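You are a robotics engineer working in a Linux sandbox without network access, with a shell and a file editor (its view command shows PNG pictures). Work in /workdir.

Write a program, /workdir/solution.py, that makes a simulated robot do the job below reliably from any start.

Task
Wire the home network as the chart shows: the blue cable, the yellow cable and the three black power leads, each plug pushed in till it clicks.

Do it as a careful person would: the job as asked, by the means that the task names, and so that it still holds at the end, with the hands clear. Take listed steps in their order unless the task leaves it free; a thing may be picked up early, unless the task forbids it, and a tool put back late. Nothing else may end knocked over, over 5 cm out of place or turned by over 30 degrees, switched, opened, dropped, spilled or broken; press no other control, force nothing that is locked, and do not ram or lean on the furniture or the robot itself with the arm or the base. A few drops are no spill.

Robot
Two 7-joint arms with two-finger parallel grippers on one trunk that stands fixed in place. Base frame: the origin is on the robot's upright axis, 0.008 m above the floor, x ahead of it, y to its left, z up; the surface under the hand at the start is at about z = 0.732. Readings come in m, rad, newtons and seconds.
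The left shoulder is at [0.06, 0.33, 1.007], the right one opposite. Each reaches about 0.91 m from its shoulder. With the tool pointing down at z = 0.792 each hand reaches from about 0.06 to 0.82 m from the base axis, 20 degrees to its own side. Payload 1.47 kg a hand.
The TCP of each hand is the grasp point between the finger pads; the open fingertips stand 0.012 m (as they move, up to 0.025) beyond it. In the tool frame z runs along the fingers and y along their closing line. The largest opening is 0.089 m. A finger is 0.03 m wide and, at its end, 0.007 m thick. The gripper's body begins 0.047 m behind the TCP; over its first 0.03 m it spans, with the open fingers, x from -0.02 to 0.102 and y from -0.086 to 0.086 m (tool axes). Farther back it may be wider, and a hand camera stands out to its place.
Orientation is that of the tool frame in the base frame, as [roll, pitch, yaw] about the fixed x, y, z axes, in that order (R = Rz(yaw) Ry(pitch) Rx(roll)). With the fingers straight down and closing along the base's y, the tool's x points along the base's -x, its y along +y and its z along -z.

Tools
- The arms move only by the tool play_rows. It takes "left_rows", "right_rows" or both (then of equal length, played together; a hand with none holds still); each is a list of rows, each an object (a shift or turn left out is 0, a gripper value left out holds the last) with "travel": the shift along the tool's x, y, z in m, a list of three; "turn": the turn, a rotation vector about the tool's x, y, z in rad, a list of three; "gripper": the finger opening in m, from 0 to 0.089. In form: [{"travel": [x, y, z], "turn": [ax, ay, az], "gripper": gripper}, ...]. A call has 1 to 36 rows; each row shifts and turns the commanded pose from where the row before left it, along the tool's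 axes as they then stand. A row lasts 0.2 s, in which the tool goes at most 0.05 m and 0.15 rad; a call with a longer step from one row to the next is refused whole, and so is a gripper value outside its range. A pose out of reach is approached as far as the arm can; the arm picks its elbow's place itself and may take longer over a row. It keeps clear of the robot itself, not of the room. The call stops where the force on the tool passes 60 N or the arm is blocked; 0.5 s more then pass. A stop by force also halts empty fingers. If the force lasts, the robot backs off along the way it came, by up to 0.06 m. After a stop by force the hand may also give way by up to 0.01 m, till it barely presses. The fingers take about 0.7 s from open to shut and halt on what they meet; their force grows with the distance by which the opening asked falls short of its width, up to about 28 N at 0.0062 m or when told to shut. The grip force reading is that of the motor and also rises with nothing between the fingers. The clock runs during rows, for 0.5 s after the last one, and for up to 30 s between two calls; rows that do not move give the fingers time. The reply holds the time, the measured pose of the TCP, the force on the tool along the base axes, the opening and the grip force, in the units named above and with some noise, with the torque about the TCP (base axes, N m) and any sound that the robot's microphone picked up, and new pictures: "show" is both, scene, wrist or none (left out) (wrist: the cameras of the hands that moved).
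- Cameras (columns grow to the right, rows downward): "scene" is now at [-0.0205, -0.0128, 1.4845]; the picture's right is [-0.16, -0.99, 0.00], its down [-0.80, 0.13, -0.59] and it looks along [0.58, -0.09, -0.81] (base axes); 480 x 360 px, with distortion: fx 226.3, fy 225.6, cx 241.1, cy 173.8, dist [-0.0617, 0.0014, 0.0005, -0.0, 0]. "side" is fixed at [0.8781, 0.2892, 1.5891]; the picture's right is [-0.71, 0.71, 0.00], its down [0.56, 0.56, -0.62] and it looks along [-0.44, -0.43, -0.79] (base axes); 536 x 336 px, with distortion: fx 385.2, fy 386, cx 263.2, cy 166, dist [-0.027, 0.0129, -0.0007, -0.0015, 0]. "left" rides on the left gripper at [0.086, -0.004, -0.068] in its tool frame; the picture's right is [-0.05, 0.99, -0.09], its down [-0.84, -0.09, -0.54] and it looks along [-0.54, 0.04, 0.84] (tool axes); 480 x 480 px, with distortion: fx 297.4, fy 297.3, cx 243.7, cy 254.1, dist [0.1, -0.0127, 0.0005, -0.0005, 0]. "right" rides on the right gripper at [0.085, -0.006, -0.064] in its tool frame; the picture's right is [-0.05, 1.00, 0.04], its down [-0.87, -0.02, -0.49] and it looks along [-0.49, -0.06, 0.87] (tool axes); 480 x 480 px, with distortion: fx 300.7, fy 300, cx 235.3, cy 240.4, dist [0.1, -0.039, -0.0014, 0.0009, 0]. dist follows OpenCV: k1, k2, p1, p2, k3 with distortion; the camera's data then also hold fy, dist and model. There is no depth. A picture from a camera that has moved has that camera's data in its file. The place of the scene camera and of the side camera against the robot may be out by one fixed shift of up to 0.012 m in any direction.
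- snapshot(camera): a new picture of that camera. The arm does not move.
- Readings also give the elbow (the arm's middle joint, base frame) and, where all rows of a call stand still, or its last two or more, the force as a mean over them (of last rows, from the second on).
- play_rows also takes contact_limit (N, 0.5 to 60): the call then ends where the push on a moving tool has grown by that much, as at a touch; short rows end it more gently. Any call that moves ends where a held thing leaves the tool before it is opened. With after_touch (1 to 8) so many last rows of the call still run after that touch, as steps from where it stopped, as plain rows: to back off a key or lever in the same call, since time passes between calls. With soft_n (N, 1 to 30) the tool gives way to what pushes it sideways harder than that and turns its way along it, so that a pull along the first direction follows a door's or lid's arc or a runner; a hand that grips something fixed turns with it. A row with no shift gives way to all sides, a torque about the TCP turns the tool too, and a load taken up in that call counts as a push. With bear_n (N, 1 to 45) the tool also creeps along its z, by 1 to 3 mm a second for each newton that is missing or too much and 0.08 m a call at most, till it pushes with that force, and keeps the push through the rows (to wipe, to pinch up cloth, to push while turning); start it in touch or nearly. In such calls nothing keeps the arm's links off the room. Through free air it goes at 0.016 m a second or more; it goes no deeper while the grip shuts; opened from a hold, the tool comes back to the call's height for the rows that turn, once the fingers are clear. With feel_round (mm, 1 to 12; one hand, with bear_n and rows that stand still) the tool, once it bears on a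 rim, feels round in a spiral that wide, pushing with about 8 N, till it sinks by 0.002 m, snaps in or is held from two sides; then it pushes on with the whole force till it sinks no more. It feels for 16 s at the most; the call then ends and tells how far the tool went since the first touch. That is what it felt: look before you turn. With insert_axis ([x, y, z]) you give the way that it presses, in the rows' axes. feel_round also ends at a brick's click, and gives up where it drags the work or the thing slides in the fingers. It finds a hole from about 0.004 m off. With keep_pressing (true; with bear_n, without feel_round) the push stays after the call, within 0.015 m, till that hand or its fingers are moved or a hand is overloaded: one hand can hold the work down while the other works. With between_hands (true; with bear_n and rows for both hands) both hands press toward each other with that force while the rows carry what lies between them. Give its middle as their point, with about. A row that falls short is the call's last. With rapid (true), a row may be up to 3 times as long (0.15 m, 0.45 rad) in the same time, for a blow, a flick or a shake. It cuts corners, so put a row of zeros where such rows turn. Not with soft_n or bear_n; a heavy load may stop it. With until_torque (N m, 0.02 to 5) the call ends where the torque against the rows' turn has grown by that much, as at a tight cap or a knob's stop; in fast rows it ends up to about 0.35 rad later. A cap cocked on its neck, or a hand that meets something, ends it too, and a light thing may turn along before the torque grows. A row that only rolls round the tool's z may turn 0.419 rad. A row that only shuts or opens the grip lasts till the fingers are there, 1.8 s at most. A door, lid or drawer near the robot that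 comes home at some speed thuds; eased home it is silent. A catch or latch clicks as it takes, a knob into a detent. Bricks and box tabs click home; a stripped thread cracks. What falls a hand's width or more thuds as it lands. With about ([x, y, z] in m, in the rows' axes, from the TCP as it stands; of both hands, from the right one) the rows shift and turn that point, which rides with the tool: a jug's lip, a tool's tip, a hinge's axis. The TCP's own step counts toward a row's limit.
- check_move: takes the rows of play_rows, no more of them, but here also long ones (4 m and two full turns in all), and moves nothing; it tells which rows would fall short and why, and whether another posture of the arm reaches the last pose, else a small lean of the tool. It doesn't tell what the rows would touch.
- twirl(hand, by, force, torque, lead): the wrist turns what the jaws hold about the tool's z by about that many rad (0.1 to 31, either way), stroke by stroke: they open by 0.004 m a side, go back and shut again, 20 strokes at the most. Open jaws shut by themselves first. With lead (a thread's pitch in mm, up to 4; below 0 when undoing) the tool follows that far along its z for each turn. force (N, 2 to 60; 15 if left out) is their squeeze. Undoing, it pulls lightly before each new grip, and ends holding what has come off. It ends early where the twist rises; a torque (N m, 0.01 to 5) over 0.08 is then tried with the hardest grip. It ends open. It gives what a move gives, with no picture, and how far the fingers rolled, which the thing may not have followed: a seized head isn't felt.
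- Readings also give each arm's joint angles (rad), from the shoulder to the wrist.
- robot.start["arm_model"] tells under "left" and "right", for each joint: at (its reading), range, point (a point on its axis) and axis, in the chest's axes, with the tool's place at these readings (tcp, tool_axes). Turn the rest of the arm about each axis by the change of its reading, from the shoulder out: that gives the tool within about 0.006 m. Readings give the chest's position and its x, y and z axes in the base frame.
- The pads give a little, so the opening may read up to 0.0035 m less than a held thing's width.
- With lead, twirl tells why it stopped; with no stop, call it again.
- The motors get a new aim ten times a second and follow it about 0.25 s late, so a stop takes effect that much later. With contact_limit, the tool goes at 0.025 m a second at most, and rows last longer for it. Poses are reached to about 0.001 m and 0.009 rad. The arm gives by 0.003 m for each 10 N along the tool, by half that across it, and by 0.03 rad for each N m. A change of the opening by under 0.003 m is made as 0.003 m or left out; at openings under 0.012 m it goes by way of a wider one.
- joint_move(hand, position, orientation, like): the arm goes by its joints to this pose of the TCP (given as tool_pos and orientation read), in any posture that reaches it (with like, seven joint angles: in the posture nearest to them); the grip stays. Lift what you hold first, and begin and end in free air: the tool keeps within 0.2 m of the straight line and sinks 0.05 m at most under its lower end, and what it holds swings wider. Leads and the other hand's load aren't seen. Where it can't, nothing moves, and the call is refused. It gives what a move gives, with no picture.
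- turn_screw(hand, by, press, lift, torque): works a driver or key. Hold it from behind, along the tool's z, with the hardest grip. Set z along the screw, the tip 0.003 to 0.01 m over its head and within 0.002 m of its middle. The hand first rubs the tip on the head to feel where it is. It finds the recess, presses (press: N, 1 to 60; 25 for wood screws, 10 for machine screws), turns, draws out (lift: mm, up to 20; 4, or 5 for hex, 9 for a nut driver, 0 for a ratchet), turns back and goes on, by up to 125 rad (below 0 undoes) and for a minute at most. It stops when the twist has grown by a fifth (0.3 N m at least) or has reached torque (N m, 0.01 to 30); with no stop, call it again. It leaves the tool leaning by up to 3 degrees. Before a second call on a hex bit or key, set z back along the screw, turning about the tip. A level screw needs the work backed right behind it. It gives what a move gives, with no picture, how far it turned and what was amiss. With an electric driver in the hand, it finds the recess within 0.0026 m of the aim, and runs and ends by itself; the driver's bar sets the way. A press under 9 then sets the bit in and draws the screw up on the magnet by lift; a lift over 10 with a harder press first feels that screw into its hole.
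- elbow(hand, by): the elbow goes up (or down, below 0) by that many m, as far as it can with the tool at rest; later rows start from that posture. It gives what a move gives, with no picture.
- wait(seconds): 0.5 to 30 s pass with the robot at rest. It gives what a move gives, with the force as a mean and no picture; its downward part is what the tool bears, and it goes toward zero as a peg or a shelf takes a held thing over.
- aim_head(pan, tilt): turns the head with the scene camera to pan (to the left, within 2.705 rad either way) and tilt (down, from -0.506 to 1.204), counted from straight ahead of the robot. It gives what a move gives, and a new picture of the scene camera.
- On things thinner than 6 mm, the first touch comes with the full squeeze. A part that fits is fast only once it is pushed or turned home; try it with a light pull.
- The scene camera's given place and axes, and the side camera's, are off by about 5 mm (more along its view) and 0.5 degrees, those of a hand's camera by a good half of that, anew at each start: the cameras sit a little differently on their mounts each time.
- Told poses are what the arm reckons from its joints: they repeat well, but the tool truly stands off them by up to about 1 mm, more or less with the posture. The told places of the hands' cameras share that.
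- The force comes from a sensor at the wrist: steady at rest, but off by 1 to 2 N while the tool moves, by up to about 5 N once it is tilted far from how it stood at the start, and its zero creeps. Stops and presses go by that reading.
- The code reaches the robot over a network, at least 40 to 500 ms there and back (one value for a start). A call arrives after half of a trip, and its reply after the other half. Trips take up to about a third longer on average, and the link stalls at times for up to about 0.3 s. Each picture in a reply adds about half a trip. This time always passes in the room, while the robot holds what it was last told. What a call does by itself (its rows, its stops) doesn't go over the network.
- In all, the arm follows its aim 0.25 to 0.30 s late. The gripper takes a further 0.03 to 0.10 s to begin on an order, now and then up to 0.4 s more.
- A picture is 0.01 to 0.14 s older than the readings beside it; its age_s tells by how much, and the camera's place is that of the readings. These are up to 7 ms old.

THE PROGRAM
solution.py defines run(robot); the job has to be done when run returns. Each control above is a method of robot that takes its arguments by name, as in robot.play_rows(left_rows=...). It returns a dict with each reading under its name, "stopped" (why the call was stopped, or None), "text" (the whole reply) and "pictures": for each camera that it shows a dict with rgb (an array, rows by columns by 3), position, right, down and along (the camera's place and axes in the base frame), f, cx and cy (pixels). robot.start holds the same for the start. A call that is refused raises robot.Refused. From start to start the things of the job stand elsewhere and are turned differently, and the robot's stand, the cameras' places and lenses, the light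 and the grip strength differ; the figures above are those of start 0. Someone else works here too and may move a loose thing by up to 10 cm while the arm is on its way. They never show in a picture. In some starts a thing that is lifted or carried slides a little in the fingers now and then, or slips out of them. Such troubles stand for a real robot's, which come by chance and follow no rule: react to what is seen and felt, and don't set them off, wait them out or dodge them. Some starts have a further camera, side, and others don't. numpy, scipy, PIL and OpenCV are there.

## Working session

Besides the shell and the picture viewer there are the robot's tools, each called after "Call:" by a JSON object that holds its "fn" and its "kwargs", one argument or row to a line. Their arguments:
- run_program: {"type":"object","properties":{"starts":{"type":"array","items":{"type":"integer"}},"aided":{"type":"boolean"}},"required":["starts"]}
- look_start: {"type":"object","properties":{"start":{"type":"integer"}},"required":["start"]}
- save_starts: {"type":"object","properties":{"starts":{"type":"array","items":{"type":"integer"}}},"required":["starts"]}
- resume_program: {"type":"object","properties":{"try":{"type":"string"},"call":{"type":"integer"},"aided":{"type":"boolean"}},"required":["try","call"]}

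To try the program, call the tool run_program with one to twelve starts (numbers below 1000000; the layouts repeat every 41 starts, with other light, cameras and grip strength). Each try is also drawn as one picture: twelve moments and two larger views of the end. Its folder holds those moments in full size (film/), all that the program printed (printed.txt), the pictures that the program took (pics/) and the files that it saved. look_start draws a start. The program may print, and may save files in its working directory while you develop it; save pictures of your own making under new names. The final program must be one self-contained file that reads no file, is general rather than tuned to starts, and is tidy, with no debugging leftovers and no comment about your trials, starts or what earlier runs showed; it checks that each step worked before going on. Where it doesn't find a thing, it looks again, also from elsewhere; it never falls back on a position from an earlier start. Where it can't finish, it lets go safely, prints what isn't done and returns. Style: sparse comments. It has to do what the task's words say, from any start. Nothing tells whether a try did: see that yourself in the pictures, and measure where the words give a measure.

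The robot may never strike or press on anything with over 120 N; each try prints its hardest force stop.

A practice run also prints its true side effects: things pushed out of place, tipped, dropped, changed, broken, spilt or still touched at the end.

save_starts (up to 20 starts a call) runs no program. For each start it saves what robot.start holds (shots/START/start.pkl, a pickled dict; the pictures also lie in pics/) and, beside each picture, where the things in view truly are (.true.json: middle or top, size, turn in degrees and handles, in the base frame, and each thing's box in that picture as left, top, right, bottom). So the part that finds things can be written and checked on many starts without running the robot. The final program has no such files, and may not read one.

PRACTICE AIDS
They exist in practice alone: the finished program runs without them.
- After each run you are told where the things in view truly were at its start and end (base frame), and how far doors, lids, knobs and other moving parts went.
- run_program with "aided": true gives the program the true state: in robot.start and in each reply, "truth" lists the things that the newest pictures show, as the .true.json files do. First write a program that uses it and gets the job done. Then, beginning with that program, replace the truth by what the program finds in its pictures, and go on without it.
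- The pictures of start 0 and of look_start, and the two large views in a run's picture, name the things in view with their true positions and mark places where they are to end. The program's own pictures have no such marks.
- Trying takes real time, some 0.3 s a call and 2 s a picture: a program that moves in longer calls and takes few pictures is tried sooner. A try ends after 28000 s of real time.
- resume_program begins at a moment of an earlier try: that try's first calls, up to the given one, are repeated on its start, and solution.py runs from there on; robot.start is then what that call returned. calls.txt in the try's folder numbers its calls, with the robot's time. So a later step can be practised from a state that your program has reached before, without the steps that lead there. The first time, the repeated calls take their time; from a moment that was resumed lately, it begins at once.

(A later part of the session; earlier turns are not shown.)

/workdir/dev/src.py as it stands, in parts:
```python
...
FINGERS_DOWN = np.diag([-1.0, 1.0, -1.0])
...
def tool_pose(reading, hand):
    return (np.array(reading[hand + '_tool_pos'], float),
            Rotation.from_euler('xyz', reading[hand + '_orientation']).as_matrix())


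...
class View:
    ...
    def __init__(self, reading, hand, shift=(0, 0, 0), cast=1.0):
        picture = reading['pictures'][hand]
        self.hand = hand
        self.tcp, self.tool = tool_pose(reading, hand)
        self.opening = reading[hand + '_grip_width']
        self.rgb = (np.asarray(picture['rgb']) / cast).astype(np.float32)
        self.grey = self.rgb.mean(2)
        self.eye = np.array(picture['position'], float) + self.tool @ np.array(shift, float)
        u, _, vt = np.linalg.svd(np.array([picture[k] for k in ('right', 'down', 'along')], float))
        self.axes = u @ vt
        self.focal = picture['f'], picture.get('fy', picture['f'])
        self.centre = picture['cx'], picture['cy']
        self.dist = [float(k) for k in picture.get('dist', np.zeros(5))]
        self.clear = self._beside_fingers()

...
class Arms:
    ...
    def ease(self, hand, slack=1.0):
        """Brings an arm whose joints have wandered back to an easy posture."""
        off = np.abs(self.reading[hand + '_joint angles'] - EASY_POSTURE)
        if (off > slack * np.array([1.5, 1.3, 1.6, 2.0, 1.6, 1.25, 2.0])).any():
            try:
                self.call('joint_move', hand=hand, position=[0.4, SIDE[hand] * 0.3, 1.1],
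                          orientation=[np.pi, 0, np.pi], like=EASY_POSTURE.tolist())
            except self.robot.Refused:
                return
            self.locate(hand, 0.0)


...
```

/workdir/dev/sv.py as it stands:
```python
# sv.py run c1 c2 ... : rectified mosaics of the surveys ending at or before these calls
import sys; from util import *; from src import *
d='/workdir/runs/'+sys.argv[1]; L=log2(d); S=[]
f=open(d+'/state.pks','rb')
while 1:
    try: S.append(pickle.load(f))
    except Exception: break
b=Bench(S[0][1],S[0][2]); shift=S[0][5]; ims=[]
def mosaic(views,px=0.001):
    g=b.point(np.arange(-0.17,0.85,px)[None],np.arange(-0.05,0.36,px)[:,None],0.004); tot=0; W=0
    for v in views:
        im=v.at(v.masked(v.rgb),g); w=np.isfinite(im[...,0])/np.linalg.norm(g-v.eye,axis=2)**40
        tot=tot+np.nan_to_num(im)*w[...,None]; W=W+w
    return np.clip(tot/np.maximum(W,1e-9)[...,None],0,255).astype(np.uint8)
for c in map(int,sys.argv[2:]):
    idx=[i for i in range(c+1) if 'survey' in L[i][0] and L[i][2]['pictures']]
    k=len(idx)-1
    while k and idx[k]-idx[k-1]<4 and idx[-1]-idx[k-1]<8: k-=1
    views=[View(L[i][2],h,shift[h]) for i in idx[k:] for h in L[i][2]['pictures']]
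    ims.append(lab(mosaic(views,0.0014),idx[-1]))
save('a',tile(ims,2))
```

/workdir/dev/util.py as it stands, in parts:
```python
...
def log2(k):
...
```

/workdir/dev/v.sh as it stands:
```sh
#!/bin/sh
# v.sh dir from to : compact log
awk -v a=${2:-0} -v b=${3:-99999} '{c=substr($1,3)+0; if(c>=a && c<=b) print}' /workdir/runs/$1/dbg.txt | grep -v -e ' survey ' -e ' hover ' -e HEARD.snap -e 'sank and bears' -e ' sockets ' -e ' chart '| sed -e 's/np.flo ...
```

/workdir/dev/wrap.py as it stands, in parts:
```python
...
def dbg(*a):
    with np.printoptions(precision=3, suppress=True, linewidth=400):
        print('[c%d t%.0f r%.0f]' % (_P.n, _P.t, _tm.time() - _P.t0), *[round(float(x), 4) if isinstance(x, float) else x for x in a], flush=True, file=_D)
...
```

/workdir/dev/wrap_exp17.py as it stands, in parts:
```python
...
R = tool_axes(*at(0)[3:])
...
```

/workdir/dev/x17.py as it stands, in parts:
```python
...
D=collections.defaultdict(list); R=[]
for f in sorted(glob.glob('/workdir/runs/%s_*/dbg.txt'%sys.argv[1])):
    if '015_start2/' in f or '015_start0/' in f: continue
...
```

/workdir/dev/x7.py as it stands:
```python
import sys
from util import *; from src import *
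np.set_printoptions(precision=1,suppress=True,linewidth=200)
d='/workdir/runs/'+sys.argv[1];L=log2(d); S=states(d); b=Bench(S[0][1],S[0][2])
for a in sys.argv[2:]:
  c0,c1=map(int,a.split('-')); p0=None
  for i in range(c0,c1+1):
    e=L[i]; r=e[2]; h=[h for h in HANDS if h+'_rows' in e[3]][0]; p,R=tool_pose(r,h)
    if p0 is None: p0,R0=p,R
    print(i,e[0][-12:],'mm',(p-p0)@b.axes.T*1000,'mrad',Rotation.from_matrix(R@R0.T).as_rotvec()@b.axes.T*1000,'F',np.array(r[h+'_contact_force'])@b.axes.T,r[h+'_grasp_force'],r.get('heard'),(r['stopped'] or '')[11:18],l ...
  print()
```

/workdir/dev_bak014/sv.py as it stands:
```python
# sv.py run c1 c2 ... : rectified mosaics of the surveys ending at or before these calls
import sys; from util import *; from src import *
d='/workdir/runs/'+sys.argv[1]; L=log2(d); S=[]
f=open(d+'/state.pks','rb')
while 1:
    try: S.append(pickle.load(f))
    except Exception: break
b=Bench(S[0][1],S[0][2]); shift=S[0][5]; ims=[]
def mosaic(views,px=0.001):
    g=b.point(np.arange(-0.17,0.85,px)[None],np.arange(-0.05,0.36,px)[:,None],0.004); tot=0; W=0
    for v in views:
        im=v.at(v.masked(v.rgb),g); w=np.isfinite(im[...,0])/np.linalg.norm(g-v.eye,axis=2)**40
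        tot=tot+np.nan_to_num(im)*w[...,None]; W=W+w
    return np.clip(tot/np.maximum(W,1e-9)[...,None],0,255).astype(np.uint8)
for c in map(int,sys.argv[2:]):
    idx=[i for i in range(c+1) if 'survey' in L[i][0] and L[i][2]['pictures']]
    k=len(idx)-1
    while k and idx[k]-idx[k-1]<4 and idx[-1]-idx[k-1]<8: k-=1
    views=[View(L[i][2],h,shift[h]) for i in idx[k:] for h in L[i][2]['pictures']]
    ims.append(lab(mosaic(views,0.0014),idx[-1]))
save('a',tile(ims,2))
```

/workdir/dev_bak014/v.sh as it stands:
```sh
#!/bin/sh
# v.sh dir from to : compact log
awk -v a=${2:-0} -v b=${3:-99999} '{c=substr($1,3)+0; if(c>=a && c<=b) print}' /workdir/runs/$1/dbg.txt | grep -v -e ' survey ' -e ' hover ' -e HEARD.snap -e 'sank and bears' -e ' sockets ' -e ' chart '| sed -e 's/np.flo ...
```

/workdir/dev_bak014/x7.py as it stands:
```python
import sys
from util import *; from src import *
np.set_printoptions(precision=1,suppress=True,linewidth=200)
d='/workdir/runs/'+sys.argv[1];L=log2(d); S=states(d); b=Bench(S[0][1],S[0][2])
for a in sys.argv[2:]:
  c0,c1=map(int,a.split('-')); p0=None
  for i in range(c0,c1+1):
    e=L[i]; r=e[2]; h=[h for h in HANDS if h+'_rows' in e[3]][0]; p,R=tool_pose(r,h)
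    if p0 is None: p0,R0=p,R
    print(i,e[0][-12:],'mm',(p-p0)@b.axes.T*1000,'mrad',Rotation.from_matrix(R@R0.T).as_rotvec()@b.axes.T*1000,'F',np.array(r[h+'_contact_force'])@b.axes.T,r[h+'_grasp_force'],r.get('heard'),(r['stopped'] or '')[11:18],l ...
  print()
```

```bash
cd /workdir/dev; cat > p.sh <<'E'
awk -v a=$2 -v b=$3 '{c=substr($1,3)+0; if(c>=a && c<=b) print}' ../runs/$1/dbg.txt | grep -E '\] (push|SPOIL|before|STOP|SEATED|HEARD)' | grep -v -E 'sank' | sed -E "s/^\[c([0-9]+) t([0-9]+) r[0-9]+\] /\1 t\2 /; s/push //; s/depth [-0-9.]* //; s/ +/ /g; s/\[ /[/g; s/\. / /g; s/\.\]/]/g; s/ \]/]/g; s/before [^ ]* m[^)]*\)/before/" | cut -c1-150
E
sh p.sh 018_start32 148 175; sh p.sh 018_start19 178 205; sh p.sh 018_start19 415 440;  sh p.sh 018_start17 99 122
```

```text
157 t388 SPOIL [-0.156 -0.022 0.046 0 0.002]
159 t403 before tip [-0.3 3.3 -0.5] rot [0 0 0] F [-1 -1 0] w 11.9 true [1 25 4] -8 2 slip -6
160 t405 14 tip [0.5 -1.3 -0.1] rot [0 0 0] F [0 1 0] w 11.9 true [1 20 4] -8 2 slip -7
163 t425 F12 tip [0.2 -2.2 -0.6] rot [0 -1 1] F [2 7 -1] w 11.9 true [1 20 4] -7 1 slip -6
164 t432 R9 tip [0.3 -3.5 -0.8] rot [0 -1 1] F [0 10 0] w 11.9 true [1 19 4] -8 1 slip -6
165 t434 B16 tip [0.4 -3.4 -0.9] rot [0 -1 1] F [-2 16 2] w 11.9 true [1 19 4] -8 1 slip -6
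166 t435 B21 tip [0.4 -3.7 -1.1] rot [0 -1 1] F [-3 20 2] w 11.9 true [1 19 4] -8 1 slip -5
167 t442 R13 tip [0.4 -5.6 -1.8] rot [-1 -1 1] F [-1 13 -1] w 11.9 true [1 17 3] -5 1 slip -5
168 t444 HEARD snap
168 t444 B27 tip [0.3 -8.8 -2.5] rot [0 -2 1] F [-6 28 4] w 11.9 true [1 15 3] -5 1 slip -4
168 t444 SEATED 5
187 t583 SPOIL [0.144 0.026 0.045 -0.001 0]
189 t597 before tip [0.3 4.5 0.4] rot [0 0 0] F [0 0 0] w 11.9 true [1 27 -3] 8 2 slip -9
190 t599 14 tip [0 -1.6 0.6] rot [0 0 0] F [0 0 1] w 11.9 true [1 21 -3] 8 2 slip -9
193 t619 F12 tip [-0.1 -2.8 0.8] rot [-1 -1 0] F [8 5 -2] w 11.9 true [0 20 -3] 7 0 slip -9
194 t625 R9 tip [-0.4 -3.3 1] rot [-2 -1 0] F [6 8 -1] w 11.9 true [0 19 -3] 7 0 slip -9
195 t627 B16 tip [-0.4 -3.4 0.9] rot [-1 -1 0] F [4 14 2] w 11.9 true [0 19 -2] 7 0 slip -9
196 t629 B21 tip [-0.4 -3.3 0.9] rot [-1 -2 0] F [3 21 5] w 11.9 true [0 19 -2] 7 0 slip -9
197 t636 R13 tip [-0.3 -4.4 0.8] rot [-2 -1 0] F [5 13 1] w 11.9 true [0 18 -2] 7 0 slip -9
198 t638 B27 tip [-0.4 -4.4 0.8] rot [-1 -2 0] F [0 28 8] w 11.9 true [0 18 -2] 7 0 slip -9
199 t641 STOP stopped in row 12 (left hand): the force on the tool passed its limit at 62 N (the readings are from after the stop); the commanded pose
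199 t641 46 tip [0.1 -7.7 -2.4] rot [-1 -4 1] F [-3 4 2] w 11.9 true [0 18 -3] 10 1 slip -6
202 t662 F12 tip [-0.5 -4.7 -0.3] rot [-1 -1 1] F [0 6 -2] w 11.9 true [0 20 -3] 9 1 slip -7
203 t669 R9 tip [-0.2 -5.3 -0.2] rot [-1 -2 1] F [-1 8 -2] w 11.9 true [0 20 -3] 8 1 slip -6
204 t671 B16 tip [-0.2 -5.3 -0.2] rot [-1 -2 1] F [-3 16 3] w 11.9 true [0 20 -3] 8 1 slip -6
205 t673 B21 tip [-0.2 -5.4 -0.2] rot [-1 -2 1] F [-6 22 6] w 11.9 true [0 20 -3] 8 1 slip -6
426 t1301 before tip [-0.3 4 -0.4] rot [0 0 0] F [0 0 0] w 11.9 true [0 27 0] -3 0 slip -6
427 t1303 14 tip [0.2 -0.3 1.1] rot [0 0 0] F [1 0 3] w 11.9 true [0 23 1] -3 0 slip -6
430 t1322 F12 tip [0.4 -3.8 0.9] rot [0 -1 0] F [0 12 -3] w 11.9 true [0 19 2] -4 0 slip -7
431 t1329 R9 tip [0.4 -4.4 1] rot [0 -1 -1] F [-1 8 -6] w 11.9 true [0 19 2] -4 0 slip -6
432 t1330 B16 tip [0.4 -4.4 0.9] rot [0 -2 -1] F [1 16 -2] w 11.9 true [0 18 2] -5 0 slip -7
433 t1332 B21 tip [0.3 -4.5 1] rot [0 -2 -1] F [3 22 2] w 11.9 true [0 18 2] -5 0 slip -7
434 t1339 R13 tip [0.4 -5.6 0.9] rot [0 -1 -1] F [1 13 -3] w 11.9 true [0 17 2] -5 0 slip -7
435 t1341 B27 tip [0.3 -5.6 0.7] rot [0 -2 -1] F [4 28 5] w 11.9 true [1 17 2] -5 0 slip -7
436 t1344 HEARD snap
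436 t1344 46 tip [0.3 -10 -2.5] rot [1 -4 -2] F [6 46 18] w 12.4 true [0 14 0] -1 0 slip -5
436 t1344 SEATED 7
437 t1345 STOP stopped in row 1 (right hand): the force on the tool passed its limit at 60 N (the readings are from after the stop); the commanded pos
108 t284 SPOIL [-0.14 -0.037 -0.022 -0.002 0.002]
110 t294 before tip [-0.5 4 -0.5] rot [0 0 0] F [0 0 -1] w 11.9 true [-2 27 4] -8 0 slip -7
111 t296 14 tip [-0.5 -3.1 -0.8] rot [0 0 0] F [0 1 -1] w 11.9 true [-1 20 4] -11 0 slip -7
112 t303 R9 tip [-0.5 -4.1 -1] rot [0 -1 0] F [0 9 0] w 11.9 true [-1 19 4] -11 -1 slip -7
113 t305 B16 tip [-0.5 -4 -1.1] rot [0 -1 0] F [-1 16 3] w 11.9 true [-1 19 4] -12 -1 slip -7
114 t307 B21 tip [-0.3 -4.7 -1.8] rot [0 -2 0] F [-1 20 5] w 11.9 true [-1 19 4] -11 -1 slip -7
115 t314 R13 tip [-0.4 -6.1 -2.2] rot [0 -1 0] F [-1 14 1] w 11.9 true [-2 18 3] -10 -1 slip -6
116 t315 B27 tip [-0.1 -10.8 -4.5] rot [0 -2 0] F [-1 22 1] w 11.9 true [-2 18 2] -6 0 slip -1
117 t318 STOP stopped in row 8 (left hand): the force on the tool passed its limit at 66 N (the readings are from after the stop); the commanded pose 
117 t318 46 tip [-0.3 -12.6 -4.9] rot [1 -2 0] F [0 7 2] w 11.9 true [-1 18 2] -5 0 slip 0
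```

```bash
cd /workdir/dev; sh v.sh 018_start32 46 68 | cut -c1-330; python3 x7.py 018_start32 53-66 | cut -c1-200; grep SHORT ../runs/018_start17/dbg.txt | cut -c1-200 | head -12
```

```text
[c46 t103] SHIFT right a5(572,18,7,-81 m0.81) socket 7 tries 0 
[c50 t110] inspect a5(572,15,6,-81 m0.78 e -1.4 -0.7 0.3 1 t90) raw 4.0 [-0. 0.06]
[c50 t110] grasp [0.054 0.35 0. ] cost 0.33 ready 0 blocked 0.008 width 0.028
[c54 t118] pick short 0.0004 spare 0.0001 [-0.2 0.2 0.1] 23.0
[c54 t118] END 0
[c55 t120] lay down 0.615 0.15 -1.5168 crowd 0.0018
[c56 t127] SHORT right : row 8 (row 8: the arm would meet the robot's body; short by 0.022 m and 0.0 rad)
[c56 t127] SNAG a5(573,25,31,-81 m0.78) [-0.1 0.3 -0.1]
[c57 t128] SHORT right : row 1 (row 1: the arm would meet the robot's body; short by 0.004 m and 0.0 rad)
[c58 t134] SHORT right : row 7 (row 7: the arm would meet the robot's body; short by 0.027 m and 0.0 rad)
[c58 t134] SNAG a5(614,148,70,-81 m0.78) [-0.1 0.2 0.1]
[c59 t135] SHORT right : row 1 (row 1: the arm would meet the robot's body; short by 0.004 m and 0.0 rad)
[c61 t141] HEARD thud
[c62 t142] SHORT right : row 1 (row 1: the arm would meet the robot's body; short by 0.014 m and 0.0 rad)
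[c68 t153] MIX ['a2(79,91,7,91 m0.73)', 'a4(106,83,7,72 m0.47)']
[c68 t153] FETCH right a1(576,137,7,-47 m0.80) socket 6 tries 1 
53 ound/guarded mm [0. 0. 0.] mrad [0. 0. 0.] F [-0.2  0.2  0.1] 0.0 None  7
54 ch/pick/grip mm [0.  0.1 0. ] mrad [0. 0. 0.] F [-0.2  0.2  0.1] 23.0 None  1
55 pick/guarded mm [ 1.5  9.8 25.7] mrad [ 0.2  1.1 -0.4] F [-0.1 -0.1 -0.2] 22.9 None  4
56 arry/guarded mm [ 41.9 132.2  64.4] mrad [-6.2 -1.  -1.3] F [-0.3  0.1 -0.1] 22.9 None  9
57 arry/guarded mm [ 42.  132.2  64.3] mrad [-6.2 -1.  -1.3] F [-0.3  0.1  0. ] 22.2 None  3
58 arry/guarded mm [ 42.3 134.7  77. ] mrad [ 1.1  1.  -1.4] F [-0.2  0.1  0.1] 22.6 None  8
59 arry/guarded mm [ 42.3 134.6  77.1] mrad [ 1.1  1.  -1.4] F [-0.1  0.1  0. ] 23.1 None  3
60 down/guarded mm [ 42.3 134.6  77.1] mrad [ 1.1  1.  -1.4] F [-0.1  0.1  0.1] 22.4 None  26
61 release/grip mm [ 42.3 134.6  77.1] mrad [ 1.1  1.  -1.4] F [-0.1  0.1  0.1] 0.0 thud  1
62 ase/withdraw mm [ 42.1 135.7  80.3] mrad [ 1.1  1.  -1.4] F [-0.1  0.2  0. ] 0.0 None  2
63 draw/guarded mm [ 42.2 135.9  85.7] mrad [ 2.1  0.8 -1.4] F [-0.1  0.2 -0.1] 0.1 None  1
64 survey/look mm [-572.1  151.6  157.5] mrad [-501.    37.1 -136.4] F [0.  0.3 0.2] 0.1 None  6
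65 survey/look mm [-373.9  151.8  158.1] mrad [-498.2   33.9 -135.1] F [-0.1  0.4  0. ] 0.1 None  6
66 survey/look mm [-372.6   78.2  155.9] mrad [-307.5   21.6 -142.1] F [-0.3  0.1 -0.2] 0.1 None  3

[c270 t736 r1027] SHORT right hand out of reach, approached as far as the arm can: row 4 (row 4: joint 1, 3, 7 at its end (1 is at the shoulder); short by 0.039 m and 0.035 rad)
[c272 t740 r1030] SHORT right hand out of reach, approached as far as the arm can: row 2 (row 2: joint 1, 3, 7 at its end (1 is at the shoulder); short by 0.02 m and 0.017 rad)
[c289 t781 r1084] SHORT right hand out of reach, approached as far as the arm can: row 9 (row 9: joint 1, 3, 7 at its end (1 is at the shoulder); short by 0.003 m and 0.0 rad)
[c290 t786 r1093] SHORT right hand out of reach, approached as far as the arm can: row 19 (row 19: joint 1, 3, 7 at its end (1 is at the shoulder); short by 0.001 m and 0.035 rad)
[c294 t792 r1097] SHORT right hand out of reach, approached as far as the arm can: row 1 (row 1: joint 1, 3, 7 at its end (1 is at the shoulder); short by 0.011 m and 0.017 rad)
[c296 t801 r1103] SHORT right hand out of reach, approached as far as the arm can: row 3 (row 3: joint 1, 3, 7 at its end (1 is at the shoulder); short by 0.02 m and 0.035 rad)
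[c301 t808 r1110] SHORT right hand out of reach, approached as far as the arm can: row 4 (row 4: joint 1, 3, 7 at its end (1 is at the shoulder); short by 0.019 m and 0.017 rad)
[c303 t811 r1112] SHORT right hand out of reach, approached as far as the arm can: row 1 (row 1: joint 7 at its end (1 is at the shoulder); short by 0.02 m and 0.0 rad)
[c306 t812 r1114] SHORT right hand out of reach, approached as far as the arm can: row 1 (row 1: joint 7 at its end (1 is at the shoulder); short by 0.044 m and 0.0 rad)
[c310 t818 r1120] SHORT right hand out of reach, approached as far as the arm can: row 1 (row 1: joint 7 at its end (1 is at the shoulder); short by 0.044 m and 0.0 rad)
```

```bash
cd /workdir/dev; cat > x23.py <<'E'
# x23.py RUN hand c0 c1 step: joints
import sys; from util import *; from src import *
d='/workdir/runs/'+sys.argv[1]; L=log2(d); h=sys.argv[2]
np.set_printoptions(precision=2,suppress=True,floatmode='fixed'); last=None
if len(sys.argv)>5: m=L[0][2]['arm_model'][h]; print({k:np.array(m[k]).tolist() for k in m})
for c in range(int(sys.argv[3]),int(sys.argv[4])+1):
    r=L[c][2]; p,R=tool_pose(r,h); q=np.array(r[h+'_joint angles'])
    if last is None or np.abs(q-last).max()>0.15:
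        y,l,t=Rotation.from_matrix(R@FINGERS_DOWN).as_euler('ZXY'); last=q
        print(c,L[c][0][-22:],p,'%.1f %.1f'%(y,-t),q,np.array(r[h+'_elbow']))
E
python3 x23.py 018_start32 right 2 66 m; python3 x23.py 018_start17 right 245 306
```

```text
{'at': [1.36328, -0.8313, -0.76847, 1.99962, -0.55135, 1.77675, -2.47941], 'range': [[-3.05433, 3.05433], [-2.02458, 2.05949], [-3.05433, 3.05433], [-0.05236, 3.15905], [-3.05433, 3.05433], [-1.65806, 3.10669], [-3.05433, 3.05433]], 'point': [[0.06, -0.33, 0.0], [0.06, -0.33, 0.0], [0.0154, -0.5418, 0.1975], [0.0563, -0.5245, 0.2253], [0.3354, -0.3587, 0.3595], [0.3354, -0.3587, 0.3595], [0.3952, -0.3121, 0.2623]], 'axis': [[0.0, 0.0, 1.0], [-0.9785, 0.2061, 0.0], [-0.1523, -0.7229, 0.6739], [-0.607, 0.6065, 0.5135], [0.7727, 0.6015, 0.2029], [-0.6144, 0.789, 0.0007], [-0.0017, -0.0005, -1.0]], 'slides': [False, False, False, False, False, False, False], 'tcp': [0.3949, -0.3122, 0.1125], 'tool_axes': [[-1.0, 0.0005, 0.0017], [0.0005, 1.0, -0.0005], [-0.0017, -0.0005, -1.0]]}
2 find_devices/ease [ 0.40 -0.30  1.10] -0.0 -0.0 [-1.68  0.89  2.33  2.04 -0.61  1.76 -2.40] [ 0.08 -0.54  1.22]
3 find_devices [ 0.36 -0.28  1.04] 0.0 0.1 [-1.80  1.06  2.44  2.39 -0.69  1.60 -2.27] [ 0.04 -0.57  1.18]
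4 s/measure_sockets/look [ 0.51 -0.17  0.85] -0.1 0.4 [-1.09  0.52  1.47  2.40 -1.31  0.68 -1.71] [ 0.17 -0.44  1.26]
5 s/measure_sockets/look [ 0.54 -0.22  0.87] -0.1 0.1 [-1.07  0.72  1.46  2.13 -0.92  1.02 -2.18] [ 0.20 -0.48  1.22]
6 s/measure_sockets/look [ 0.50 -0.25  0.85] -0.1 0.4 [-1.46  0.54  1.61  2.52 -1.35  0.60 -1.86] [ 0.13 -0.47  1.26]
7 s/measure_sockets/look [ 0.49 -0.38  0.85] -0.1 0.4 [-1.87  0.68  1.64  2.57 -1.38  0.58 -2.21] [ 0.06 -0.52  1.24]
8 s/measure_sockets/look [ 0.52 -0.43  0.87] -0.1 0.1 [-1.61  0.76  1.55  2.21 -0.93  1.03 -2.61] [ 0.10 -0.53  1.22]
9 s/measure_sockets/look [ 0.49 -0.46  0.85] -0.1 0.4 [-2.00  0.76  1.58  2.53 -1.35  0.58 -2.47] [ 0.02 -0.53  1.22]
10 read_links/park [ 0.36 -0.68  0.96] -0.1 0.0 [-2.10  1.40  1.99  2.01 -1.23  1.85 -3.06] [-0.04 -0.60  1.08]
13 survey/look [ 0.33 -0.47  0.92] -0.1 -0.2 [-2.04  1.34  2.05  2.42 -0.98  1.83 -2.57] [-0.03 -0.60  1.10]
14 survey/look [ 0.35 -0.27  0.93] -0.1 -0.2 [-1.61  1.13  2.06  2.48 -0.80  1.57 -2.10] [ 0.10 -0.59  1.15]
15 survey/look [ 0.42 -0.28  0.92] -0.1 0.1 [-1.57  1.09  1.99  2.43 -1.00  1.42 -2.12] [ 0.11 -0.58  1.16]
16 survey/look [ 0.41 -0.48  0.92] -0.1 0.0 [-1.99  1.29  1.97  2.37 -1.11  1.59 -2.60] [-0.01 -0.60  1.11]
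17 touch_table/park [ 0.36 -0.68  0.96] -0.1 -0.0 [-2.09  1.38  1.98  1.99 -1.22  1.86 -3.06] [-0.04 -0.60  1.08]
24 touch_table [ 0.35 -0.22  0.78] -0.1 -0.0 [-1.43  1.14  1.65  2.72 -1.31  1.22 -1.80] [ 0.15 -0.59  1.13]
28 table/withdraw/guarded [ 0.35 -0.22  0.85] -0.1 -0.0 [-1.49  1.16  1.90  2.68 -1.10  1.34 -1.86] [ 0.13 -0.59  1.14]
29 pect/look_closely/park [ 0.36 -0.68  0.96] -0.1 -0.0 [-2.09  1.39  1.98  1.99 -1.22  1.86 -3.07] [-0.04 -0.60  1.08]
43 survey/look [ 0.33 -0.47  0.93] -0.1 -0.2 [-2.04  1.33  2.05  2.41 -0.97  1.82 -2.57] [-0.02 -0.60  1.10]
44 survey/look [ 0.35 -0.27  0.93] -0.1 -0.1 [-1.62  1.12  2.07  2.48 -0.79  1.57 -2.10] [ 0.09 -0.59  1.16]
45 survey/look [ 0.43 -0.28  0.92] -0.1 0.0 [-1.56  1.09  1.99  2.42 -0.99  1.43 -2.12] [ 0.11 -0.58  1.16]
46 survey/look [ 0.41 -0.48  0.92] -0.1 0.0 [-1.99  1.29  1.97  2.37 -1.11  1.59 -2.60] [-0.01 -0.60  1.11]
48 pect/look_closely/look [ 0.52 -0.43  0.86] -0.1 -0.1 [-1.47  1.20  1.65  2.05 -1.18  1.51 -2.49] [ 0.14 -0.59  1.12]
49 pect/look_closely/look [ 0.53 -0.29  0.86] -0.1 -0.1 [-1.19  1.16  1.62  2.04 -1.13  1.46 -2.22] [ 0.21 -0.56  1.13]
50 pect/look_closely/look [ 0.53 -0.36  0.85] -0.1 -0.2 [-1.19  1.19  1.55  1.87 -1.06  1.60 -2.41] [ 0.21 -0.56  1.11]
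51 fetch/pick/reach_round [ 0.49 -0.36  0.81] 0.1 0.3 [-1.72  1.30  1.57  2.54 -1.68  1.11 -2.29] [ 0.07 -0.62  1.08]
56 lay_down/carry/guarded [ 0.37 -0.39  0.83] 0.1 0.3 [-2.33  1.39  1.77  2.92 -1.53  1.14 -2.54] [-0.10 -0.57  1.07]
64 survey/look [ 0.33 -0.47  0.93] -0.1 -0.2 [-2.15  1.16  2.04  2.44 -0.89  1.67 -2.68] [-0.04 -0.57  1.15]
65 survey/look [ 0.35 -0.27  0.93] -0.1 -0.2 [-1.75  0.93  2.12  2.51 -0.66  1.42 -2.24] [ 0.06 -0.55  1.20]
66 survey/look [ 0.42 -0.28  0.92] -0.1 0.0 [-1.70  0.85  2.02  2.45 -0.83  1.24 -2.25] [ 0.08 -0.54  1.22]
245 fetch/pick/guarded [ 0.43 -0.32  0.79] -2.5 0.0 [-1.95 -0.10  2.01  2.59  0.13  0.55 -0.66] [ 0.12 -0.30  1.30]
246 lay_down/carry/guarded [ 0.45 -0.37  0.78] -2.0 -0.0 [-1.32  0.18  1.17  2.60 -0.37  0.41 -1.00] [ 0.12 -0.39  1.29]
247 _step/lay_down/guarded [ 0.45 -0.36  0.76] -2.0 -0.0 [-1.16  0.27  0.98  2.58 -0.54  0.39 -0.88] [ 0.14 -0.41  1.28]
249 _down/release/withdraw [ 0.44 -0.36  0.80] -2.0 -0.0 [-1.50  0.08  1.38  2.61 -0.15  0.45 -1.16] [ 0.11 -0.36  1.30]
250 lease/withdraw/guarded [ 0.44 -0.36  0.85] -2.0 -0.0 [-2.09  0.29  1.98  2.56 -0.42  0.68 -0.96] [ 0.07 -0.41  1.29]
251 survey/look [ 0.44 -0.40  0.92] -0.1 -0.1 [-1.76  0.72  1.80  2.21 -0.68  1.37 -2.65] [ 0.08 -0.52  1.23]
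252 survey/look [ 0.47 -0.20  0.92] -0.1 -0.2 [-1.19  0.55  1.63  2.11 -0.49  1.25 -2.34] [ 0.17 -0.45  1.26]
253 survey/look [ 0.54 -0.21  0.92] -0.1 0.0 [-1.05  0.54  1.46  2.03 -0.64  1.09 -2.33] [ 0.18 -0.44  1.26]
254 survey/look [ 0.52 -0.41  0.92] -0.1 0.1 [-1.65  0.64  1.66  2.15 -0.73  1.11 -2.67] [ 0.10 -0.50  1.24]
256 pect/look_closely/look [ 0.45 -0.45  0.86] -0.1 -0.0 [-1.85  0.69  1.64  2.34 -0.81  1.08 -2.72] [ 0.06 -0.52  1.24]
257 pect/look_closely/look [ 0.46 -0.31  0.86] -0.1 -0.1 [-1.51  0.59  1.63  2.36 -0.70  1.01 -2.45] [ 0.12 -0.49  1.25]
258 pect/look_closely/look [ 0.54 -0.39  0.84] -0.1 -0.2 [-1.12  0.77  1.21  1.88 -0.70  1.29 -2.67] [ 0.20 -0.50  1.20]
259 fetch/pick/reach_round [ 0.45 -0.36  0.80] -2.0 0.0 [-1.94 -0.17  1.89  2.52  0.22  0.60 -1.40] [ 0.13 -0.28  1.29]
260 ck/reach_round/guarded [ 0.45 -0.36  0.77] -2.0 0.0 [-2.10 -0.28  2.08  2.52  0.42  0.53 -1.53] [ 0.15 -0.26  1.28]
264 d/insert/carry/guarded [ 0.61 -0.28  0.80] -0.1 0.1 [-2.80 -0.47  2.87  1.96  0.18  0.68 -3.07] [ 0.23 -0.28  1.25]
269 lease/withdraw/guarded [ 0.62 -0.28  0.85] -0.1 0.0 [-2.80 -0.43  2.85  1.85  0.15  0.84 -3.05] [ 0.22 -0.29  1.25]
270 survey/look [ 0.53 -0.34  0.89] -0.1 -0.1 [-3.04 -0.15  3.02  2.10  0.01  0.95 -3.06] [ 0.15 -0.33  1.29]
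275 survey/look [ 0.47 -0.20  0.92] -0.1 -0.1 [-2.74 -0.01  3.02  2.14  0.06  1.14 -2.78] [ 0.11 -0.32  1.30]
276 survey/look [ 0.54 -0.21  0.92] -0.1 0.0 [-2.54 -0.11  2.78  2.07  0.02  0.93 -2.81] [ 0.14 -0.30  1.29]
277 survey/look [ 0.52 -0.41  0.92] -0.1 0.0 [-1.68  0.16  1.54  2.18 -0.20  0.92 -3.06] [ 0.11 -0.38  1.30]
279 pect/look_closely/look [ 0.40 -0.36  0.86] -0.1 -0.0 [-2.15  0.46  2.07  2.59 -0.51  0.90 -2.71] [ 0.04 -0.44  1.28]
280 pect/look_closely/look [ 0.41 -0.22  0.86] -0.1 -0.0 [-1.82  0.23  2.13  2.51 -0.24  0.82 -2.54] [ 0.09 -0.38  1.30]
281 pect/look_closely/look [ 0.49 -0.30  0.84] -0.1 -0.2 [-2.79 -0.22  2.84  2.13  0.12  1.02 -3.06] [ 0.17 -0.30  1.28]
282 fetch/pick/reach_round [ 0.40 -0.27  0.80] -1.7 0.0 [-2.32  0.10  2.50  2.68 -0.18  0.56 -1.09] [ 0.09 -0.34  1.30]
284 ck/reach_round/guarded [ 0.40 -0.27  0.76] -1.7 0.0 [-2.28 -0.08  2.48  2.69  0.04  0.40 -1.26] [ 0.13 -0.30  1.30]
286 fetch/pick/guarded [ 0.40 -0.27  0.79] -1.7 0.0 [-2.26  0.05  2.44  2.69 -0.14  0.51 -1.14] [ 0.10 -0.33  1.30]
287 d/insert/carry/guarded [ 0.60 -0.33  0.80] -0.1 0.0 [-3.04 -0.44  3.04  1.99  0.06  0.67 -3.06] [ 0.23 -0.32  1.25]
293 lease/withdraw/guarded [ 0.62 -0.33  0.85] -0.1 0.0 [-3.03 -0.42  3.02  1.85  0.06  0.84 -3.07] [ 0.23 -0.32  1.25]
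296 survey/look/guarded [ 0.56 -0.35  0.87] -0.1 -0.0 [-3.04 -0.24  3.00  2.02  0.02  0.92 -3.07] [ 0.18 -0.33  1.28]
299 survey/look [ 0.47 -0.20  0.92] -0.1 -0.1 [-2.44 -0.01  2.72  2.14  0.06  1.13 -2.78] [ 0.11 -0.31  1.30]
300 survey/look [ 0.54 -0.21  0.92] -0.1 0.0 [-2.40 -0.12  2.64  2.07  0.05  0.93 -2.83] [ 0.14 -0.30  1.29]
301 survey/look [ 0.52 -0.35  0.92] -0.1 0.0 [-2.46 -0.01  2.42  2.19 -0.00  0.90 -3.07] [ 0.11 -0.33  1.30]
```

```bash
cd /workdir/dev; cat > x24.py <<'E'
import sys,re,collections; from util import *
for d in sorted(sum([glob.glob('/workdir/runs/%s_*'%a) for a in sys.argv[1:]],[])):
    L=log2(d); C=collections.Counter(); z={h:[] for h in('left','right')}
    for e in L:
        for l in e[2].get('text','').split('\n'):
            if 'out of reach' in l:
                C[l[0]+':'+[x for x in e[0].split('/') if x!='guarded'][-1]+':'+re.search(r'\(row \d+: (.*?)(;| \()',l).group(1).replace('the arm would meet the robot\'s ','').replace(' at its end','').replace('joint ','j').replace(', ','')]+=1
        if 'survey' in e[0] and e[2]['pictures']:
            for h in z: z[h].append(e[2][h+'_joint angles'][1])
    print(d[14:],'jm',sum(e[1]=='joint_move' for e in L[5:]),[np.round(np.percentile(z[h],[10,50,90]),1).tolist() for h in z],dict(C))
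E
python3 x24.py 015 016 018
```

```text
015_start0 jm 0 [[0.2, 0.4, 0.7], [0.9, 1.1, 1.2]] {}
015_start10 jm 0 [[0.5, 0.6, 0.7], [0.8, 0.9, 1.0]] {}
015_start12 jm 0 [[0.1, 0.6, 1.0], [0.6, 1.0, 1.2]] {}
015_start18 jm 0 [[0.2, 0.6, 0.9], [0.5, 0.7, 1.0]] {}
015_start19 jm 5 [[-0.5, 0.3, 0.9], [1.4, 1.5, 1.7]] {'r:reach_round:body': 1}
015_start2 jm 10 [[-0.1, 0.4, 0.8], [-0.2, 0.8, 1.0]] {'l:withdraw:body': 3, 'l:look:body': 8}
015_start25 jm 0 [[0.1, 0.5, 0.9], [0.6, 0.9, 1.1]] {}
015_start26 jm 2 [[-0.2, 0.6, 0.8], [-0.0, 0.6, 0.8]] {'l:insert:j37': 2, 'l:feel:j37': 2, 'l:look:j37': 4, 'r:insert:j137': 1, 'r:look:j137': 4}
015_start29 jm 0 [[0.1, 0.6, 1.0], [1.2, 1.5, 1.6]] {}
015_start37 jm 3 [[-0.0, 0.6, 0.8], [0.4, 0.7, 0.8]] {'l:carry:j37': 3, 'l:lay_down:j37': 1, 'l:look:j37': 5, 'l:look:j7': 1}
015_start40 jm 1 [[0.2, 0.6, 0.8], [0.5, 0.9, 1.2]] {'r:reach_round:body': 4}
015_start9 jm 2 [[0.3, 0.7, 1.1], [-0.0, 0.3, 0.7]] {}
016_start0 jm 2 [[0.3, 0.5, 0.9], [-0.3, 0.9, 1.1]] {'r:look:the arm is stretched': 2}
016_start11 jm 0 [[0.6, 0.7, 0.8], [-0.0, 0.5, 0.7]] {'r:look:j137': 3, 'r:look:j7': 1, 'r:park:j7': 1}
016_start15 jm 2 [[-0.3, 0.1, 0.8], [0.7, 0.9, 1.0]] {}
016_start16 jm 5 [[-0.4, 0.7, 1.1], [0.3, 0.7, 0.9]] {'l:tug:j27': 1, 'l:carry:the arm would meet the other arm': 4}
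016_start19 jm 0 [[0.0, 0.6, 0.9], [1.0, 1.4, 1.6]] {}
016_start2 jm 0 [[0.3, 0.8, 1.0], [0.8, 0.9, 1.0]] {}
016_start20 jm 3 [[-0.1, 0.7, 0.9], [-0.2, 0.5, 0.9]] {}
016_start21 jm 4 [[-0.0, 0.6, 0.9], [-0.4, 0.8, 1.1]] {}
016_start22 jm 3 [[0.1, 0.5, 0.7], [0.0, 0.7, 1.0]] {'l:park:j7': 1}
016_start40 jm 1 [[0.1, 0.5, 0.8], [0.5, 0.9, 1.1]] {}
016_start5 jm 2 [[-0.6, 0.7, 1.1], [0.4, 0.7, 1.0]] {}
016_start7 jm 3 [[0.1, 0.6, 1.0], [-0.2, 0.7, 0.9]] {'r:feel:j37': 3, 'r:look:j37': 2}
018_start16 jm 3 [[0.4, 0.6, 0.9], [-0.2, 0.6, 1.0]] {}
018_start17 jm 0 [[0.5, 0.7, 0.7], [-0.1, 0.5, 0.8]] {'r:look:j137': 5, 'r:push:j137': 1, 'r:bear:j137': 1, 'r:look:j7': 1, 'r:park:j7': 2}
018_start19 jm 3 [[-0.4, 0.3, 0.9], [0.5, 1.4, 1.6]] {}
018_start23 jm 0 [[0.1, 0.6, 0.9], [0.7, 1.0, 1.2]] {'r:look:j37': 2}
018_start32 jm 5 [[-0.2, 0.4, 0.8], [0.7, 1.1, 1.3]] {'r:carry:body': 4, 'r:withdraw:body': 1}
018_start40 jm 3 [[-0.3, 0.4, 0.9], [0.5, 0.7, 1.0]] {}
```

```bash
cd /workdir/dev; ./w.sh 018_start23 0 330 | cut -c1-200; python3 sv.py 018_start23 27 82 134 166 181 215
```

```text
 JOINT_MOVE JOINT_MOVE MIX MIX MIX MIX MIX MIX
c28 S l u8(175,287,5,113)->4 g0/.000 lay(150,250,115 c0.01)
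c46 S r u9(738,299,7,-100)->10 g0/.000 lay(750,250,-90 c0.00)
c64 S r l7(424,164,7,-66)->2 g0/.015 lay(285,100,-59 c0.00)
c83 S l l6(-129,239,7,117)!->1 ERR -2.1 -0.5 10.8 -3 t74 g0/.002 MOVED shortinf spare-1.0000
c95 S l l6(-128,239,7,113)!->1 ERR -2.1 -0.6 10.8 -3 t74 g0/.001 short0.0011 spare-0.0150
c110 S l l6(-130,239,7,113)!->1 ERR -1.9 -1.1 8.8 -2 t79 g0/.000 tow0.0875/0.0875 pinch0.0045
c130 S l l6(-91,165,7,128)->1 g0/.000 lay(-30,210,115 c0.00)
c148 S r l7(385,80,7,-88)->2 g0/.000 lay(285,130,-84 c0.00)
c167 S l l6(-129,238,7,121)!->1 ERR -2.7 -0.3 9.8 -2 t77 g0/.000 short0.0004 spare-0.0290
c182 F r a3(546,162,7,-55)->6 g1/.000 p14:0 F12:5 R9:5 B16:5 B21:6 R13:7 B27:7 p46:16 lay(585,190,-51 c0.00)
c215 F r a3(579,195,7,-58)->6 g1/.000 p14:4 R9:6 B16:9 OK
c237 F l a0(229,128,7,31)->8 g1/.120 short0.0091 spare-1.0000
c251 S l l7(285,122,7,-88)->2 g0/.000 lay(435,190,-77 c0.00) SNAG
c270 F l a0(227,130,7,34)->8 g0/.000 lay(270,110,41 c0.00)
c288 F l a0(266,110,7,16)->8 g1/.000 p14:4 R9:5 B16:9 OK
c309 F l a4(84,64,7,57)->5 g1/.000 p14:3 R9:6 B16:9 OK
c330 F l a2(44,149,7,102)->0
```

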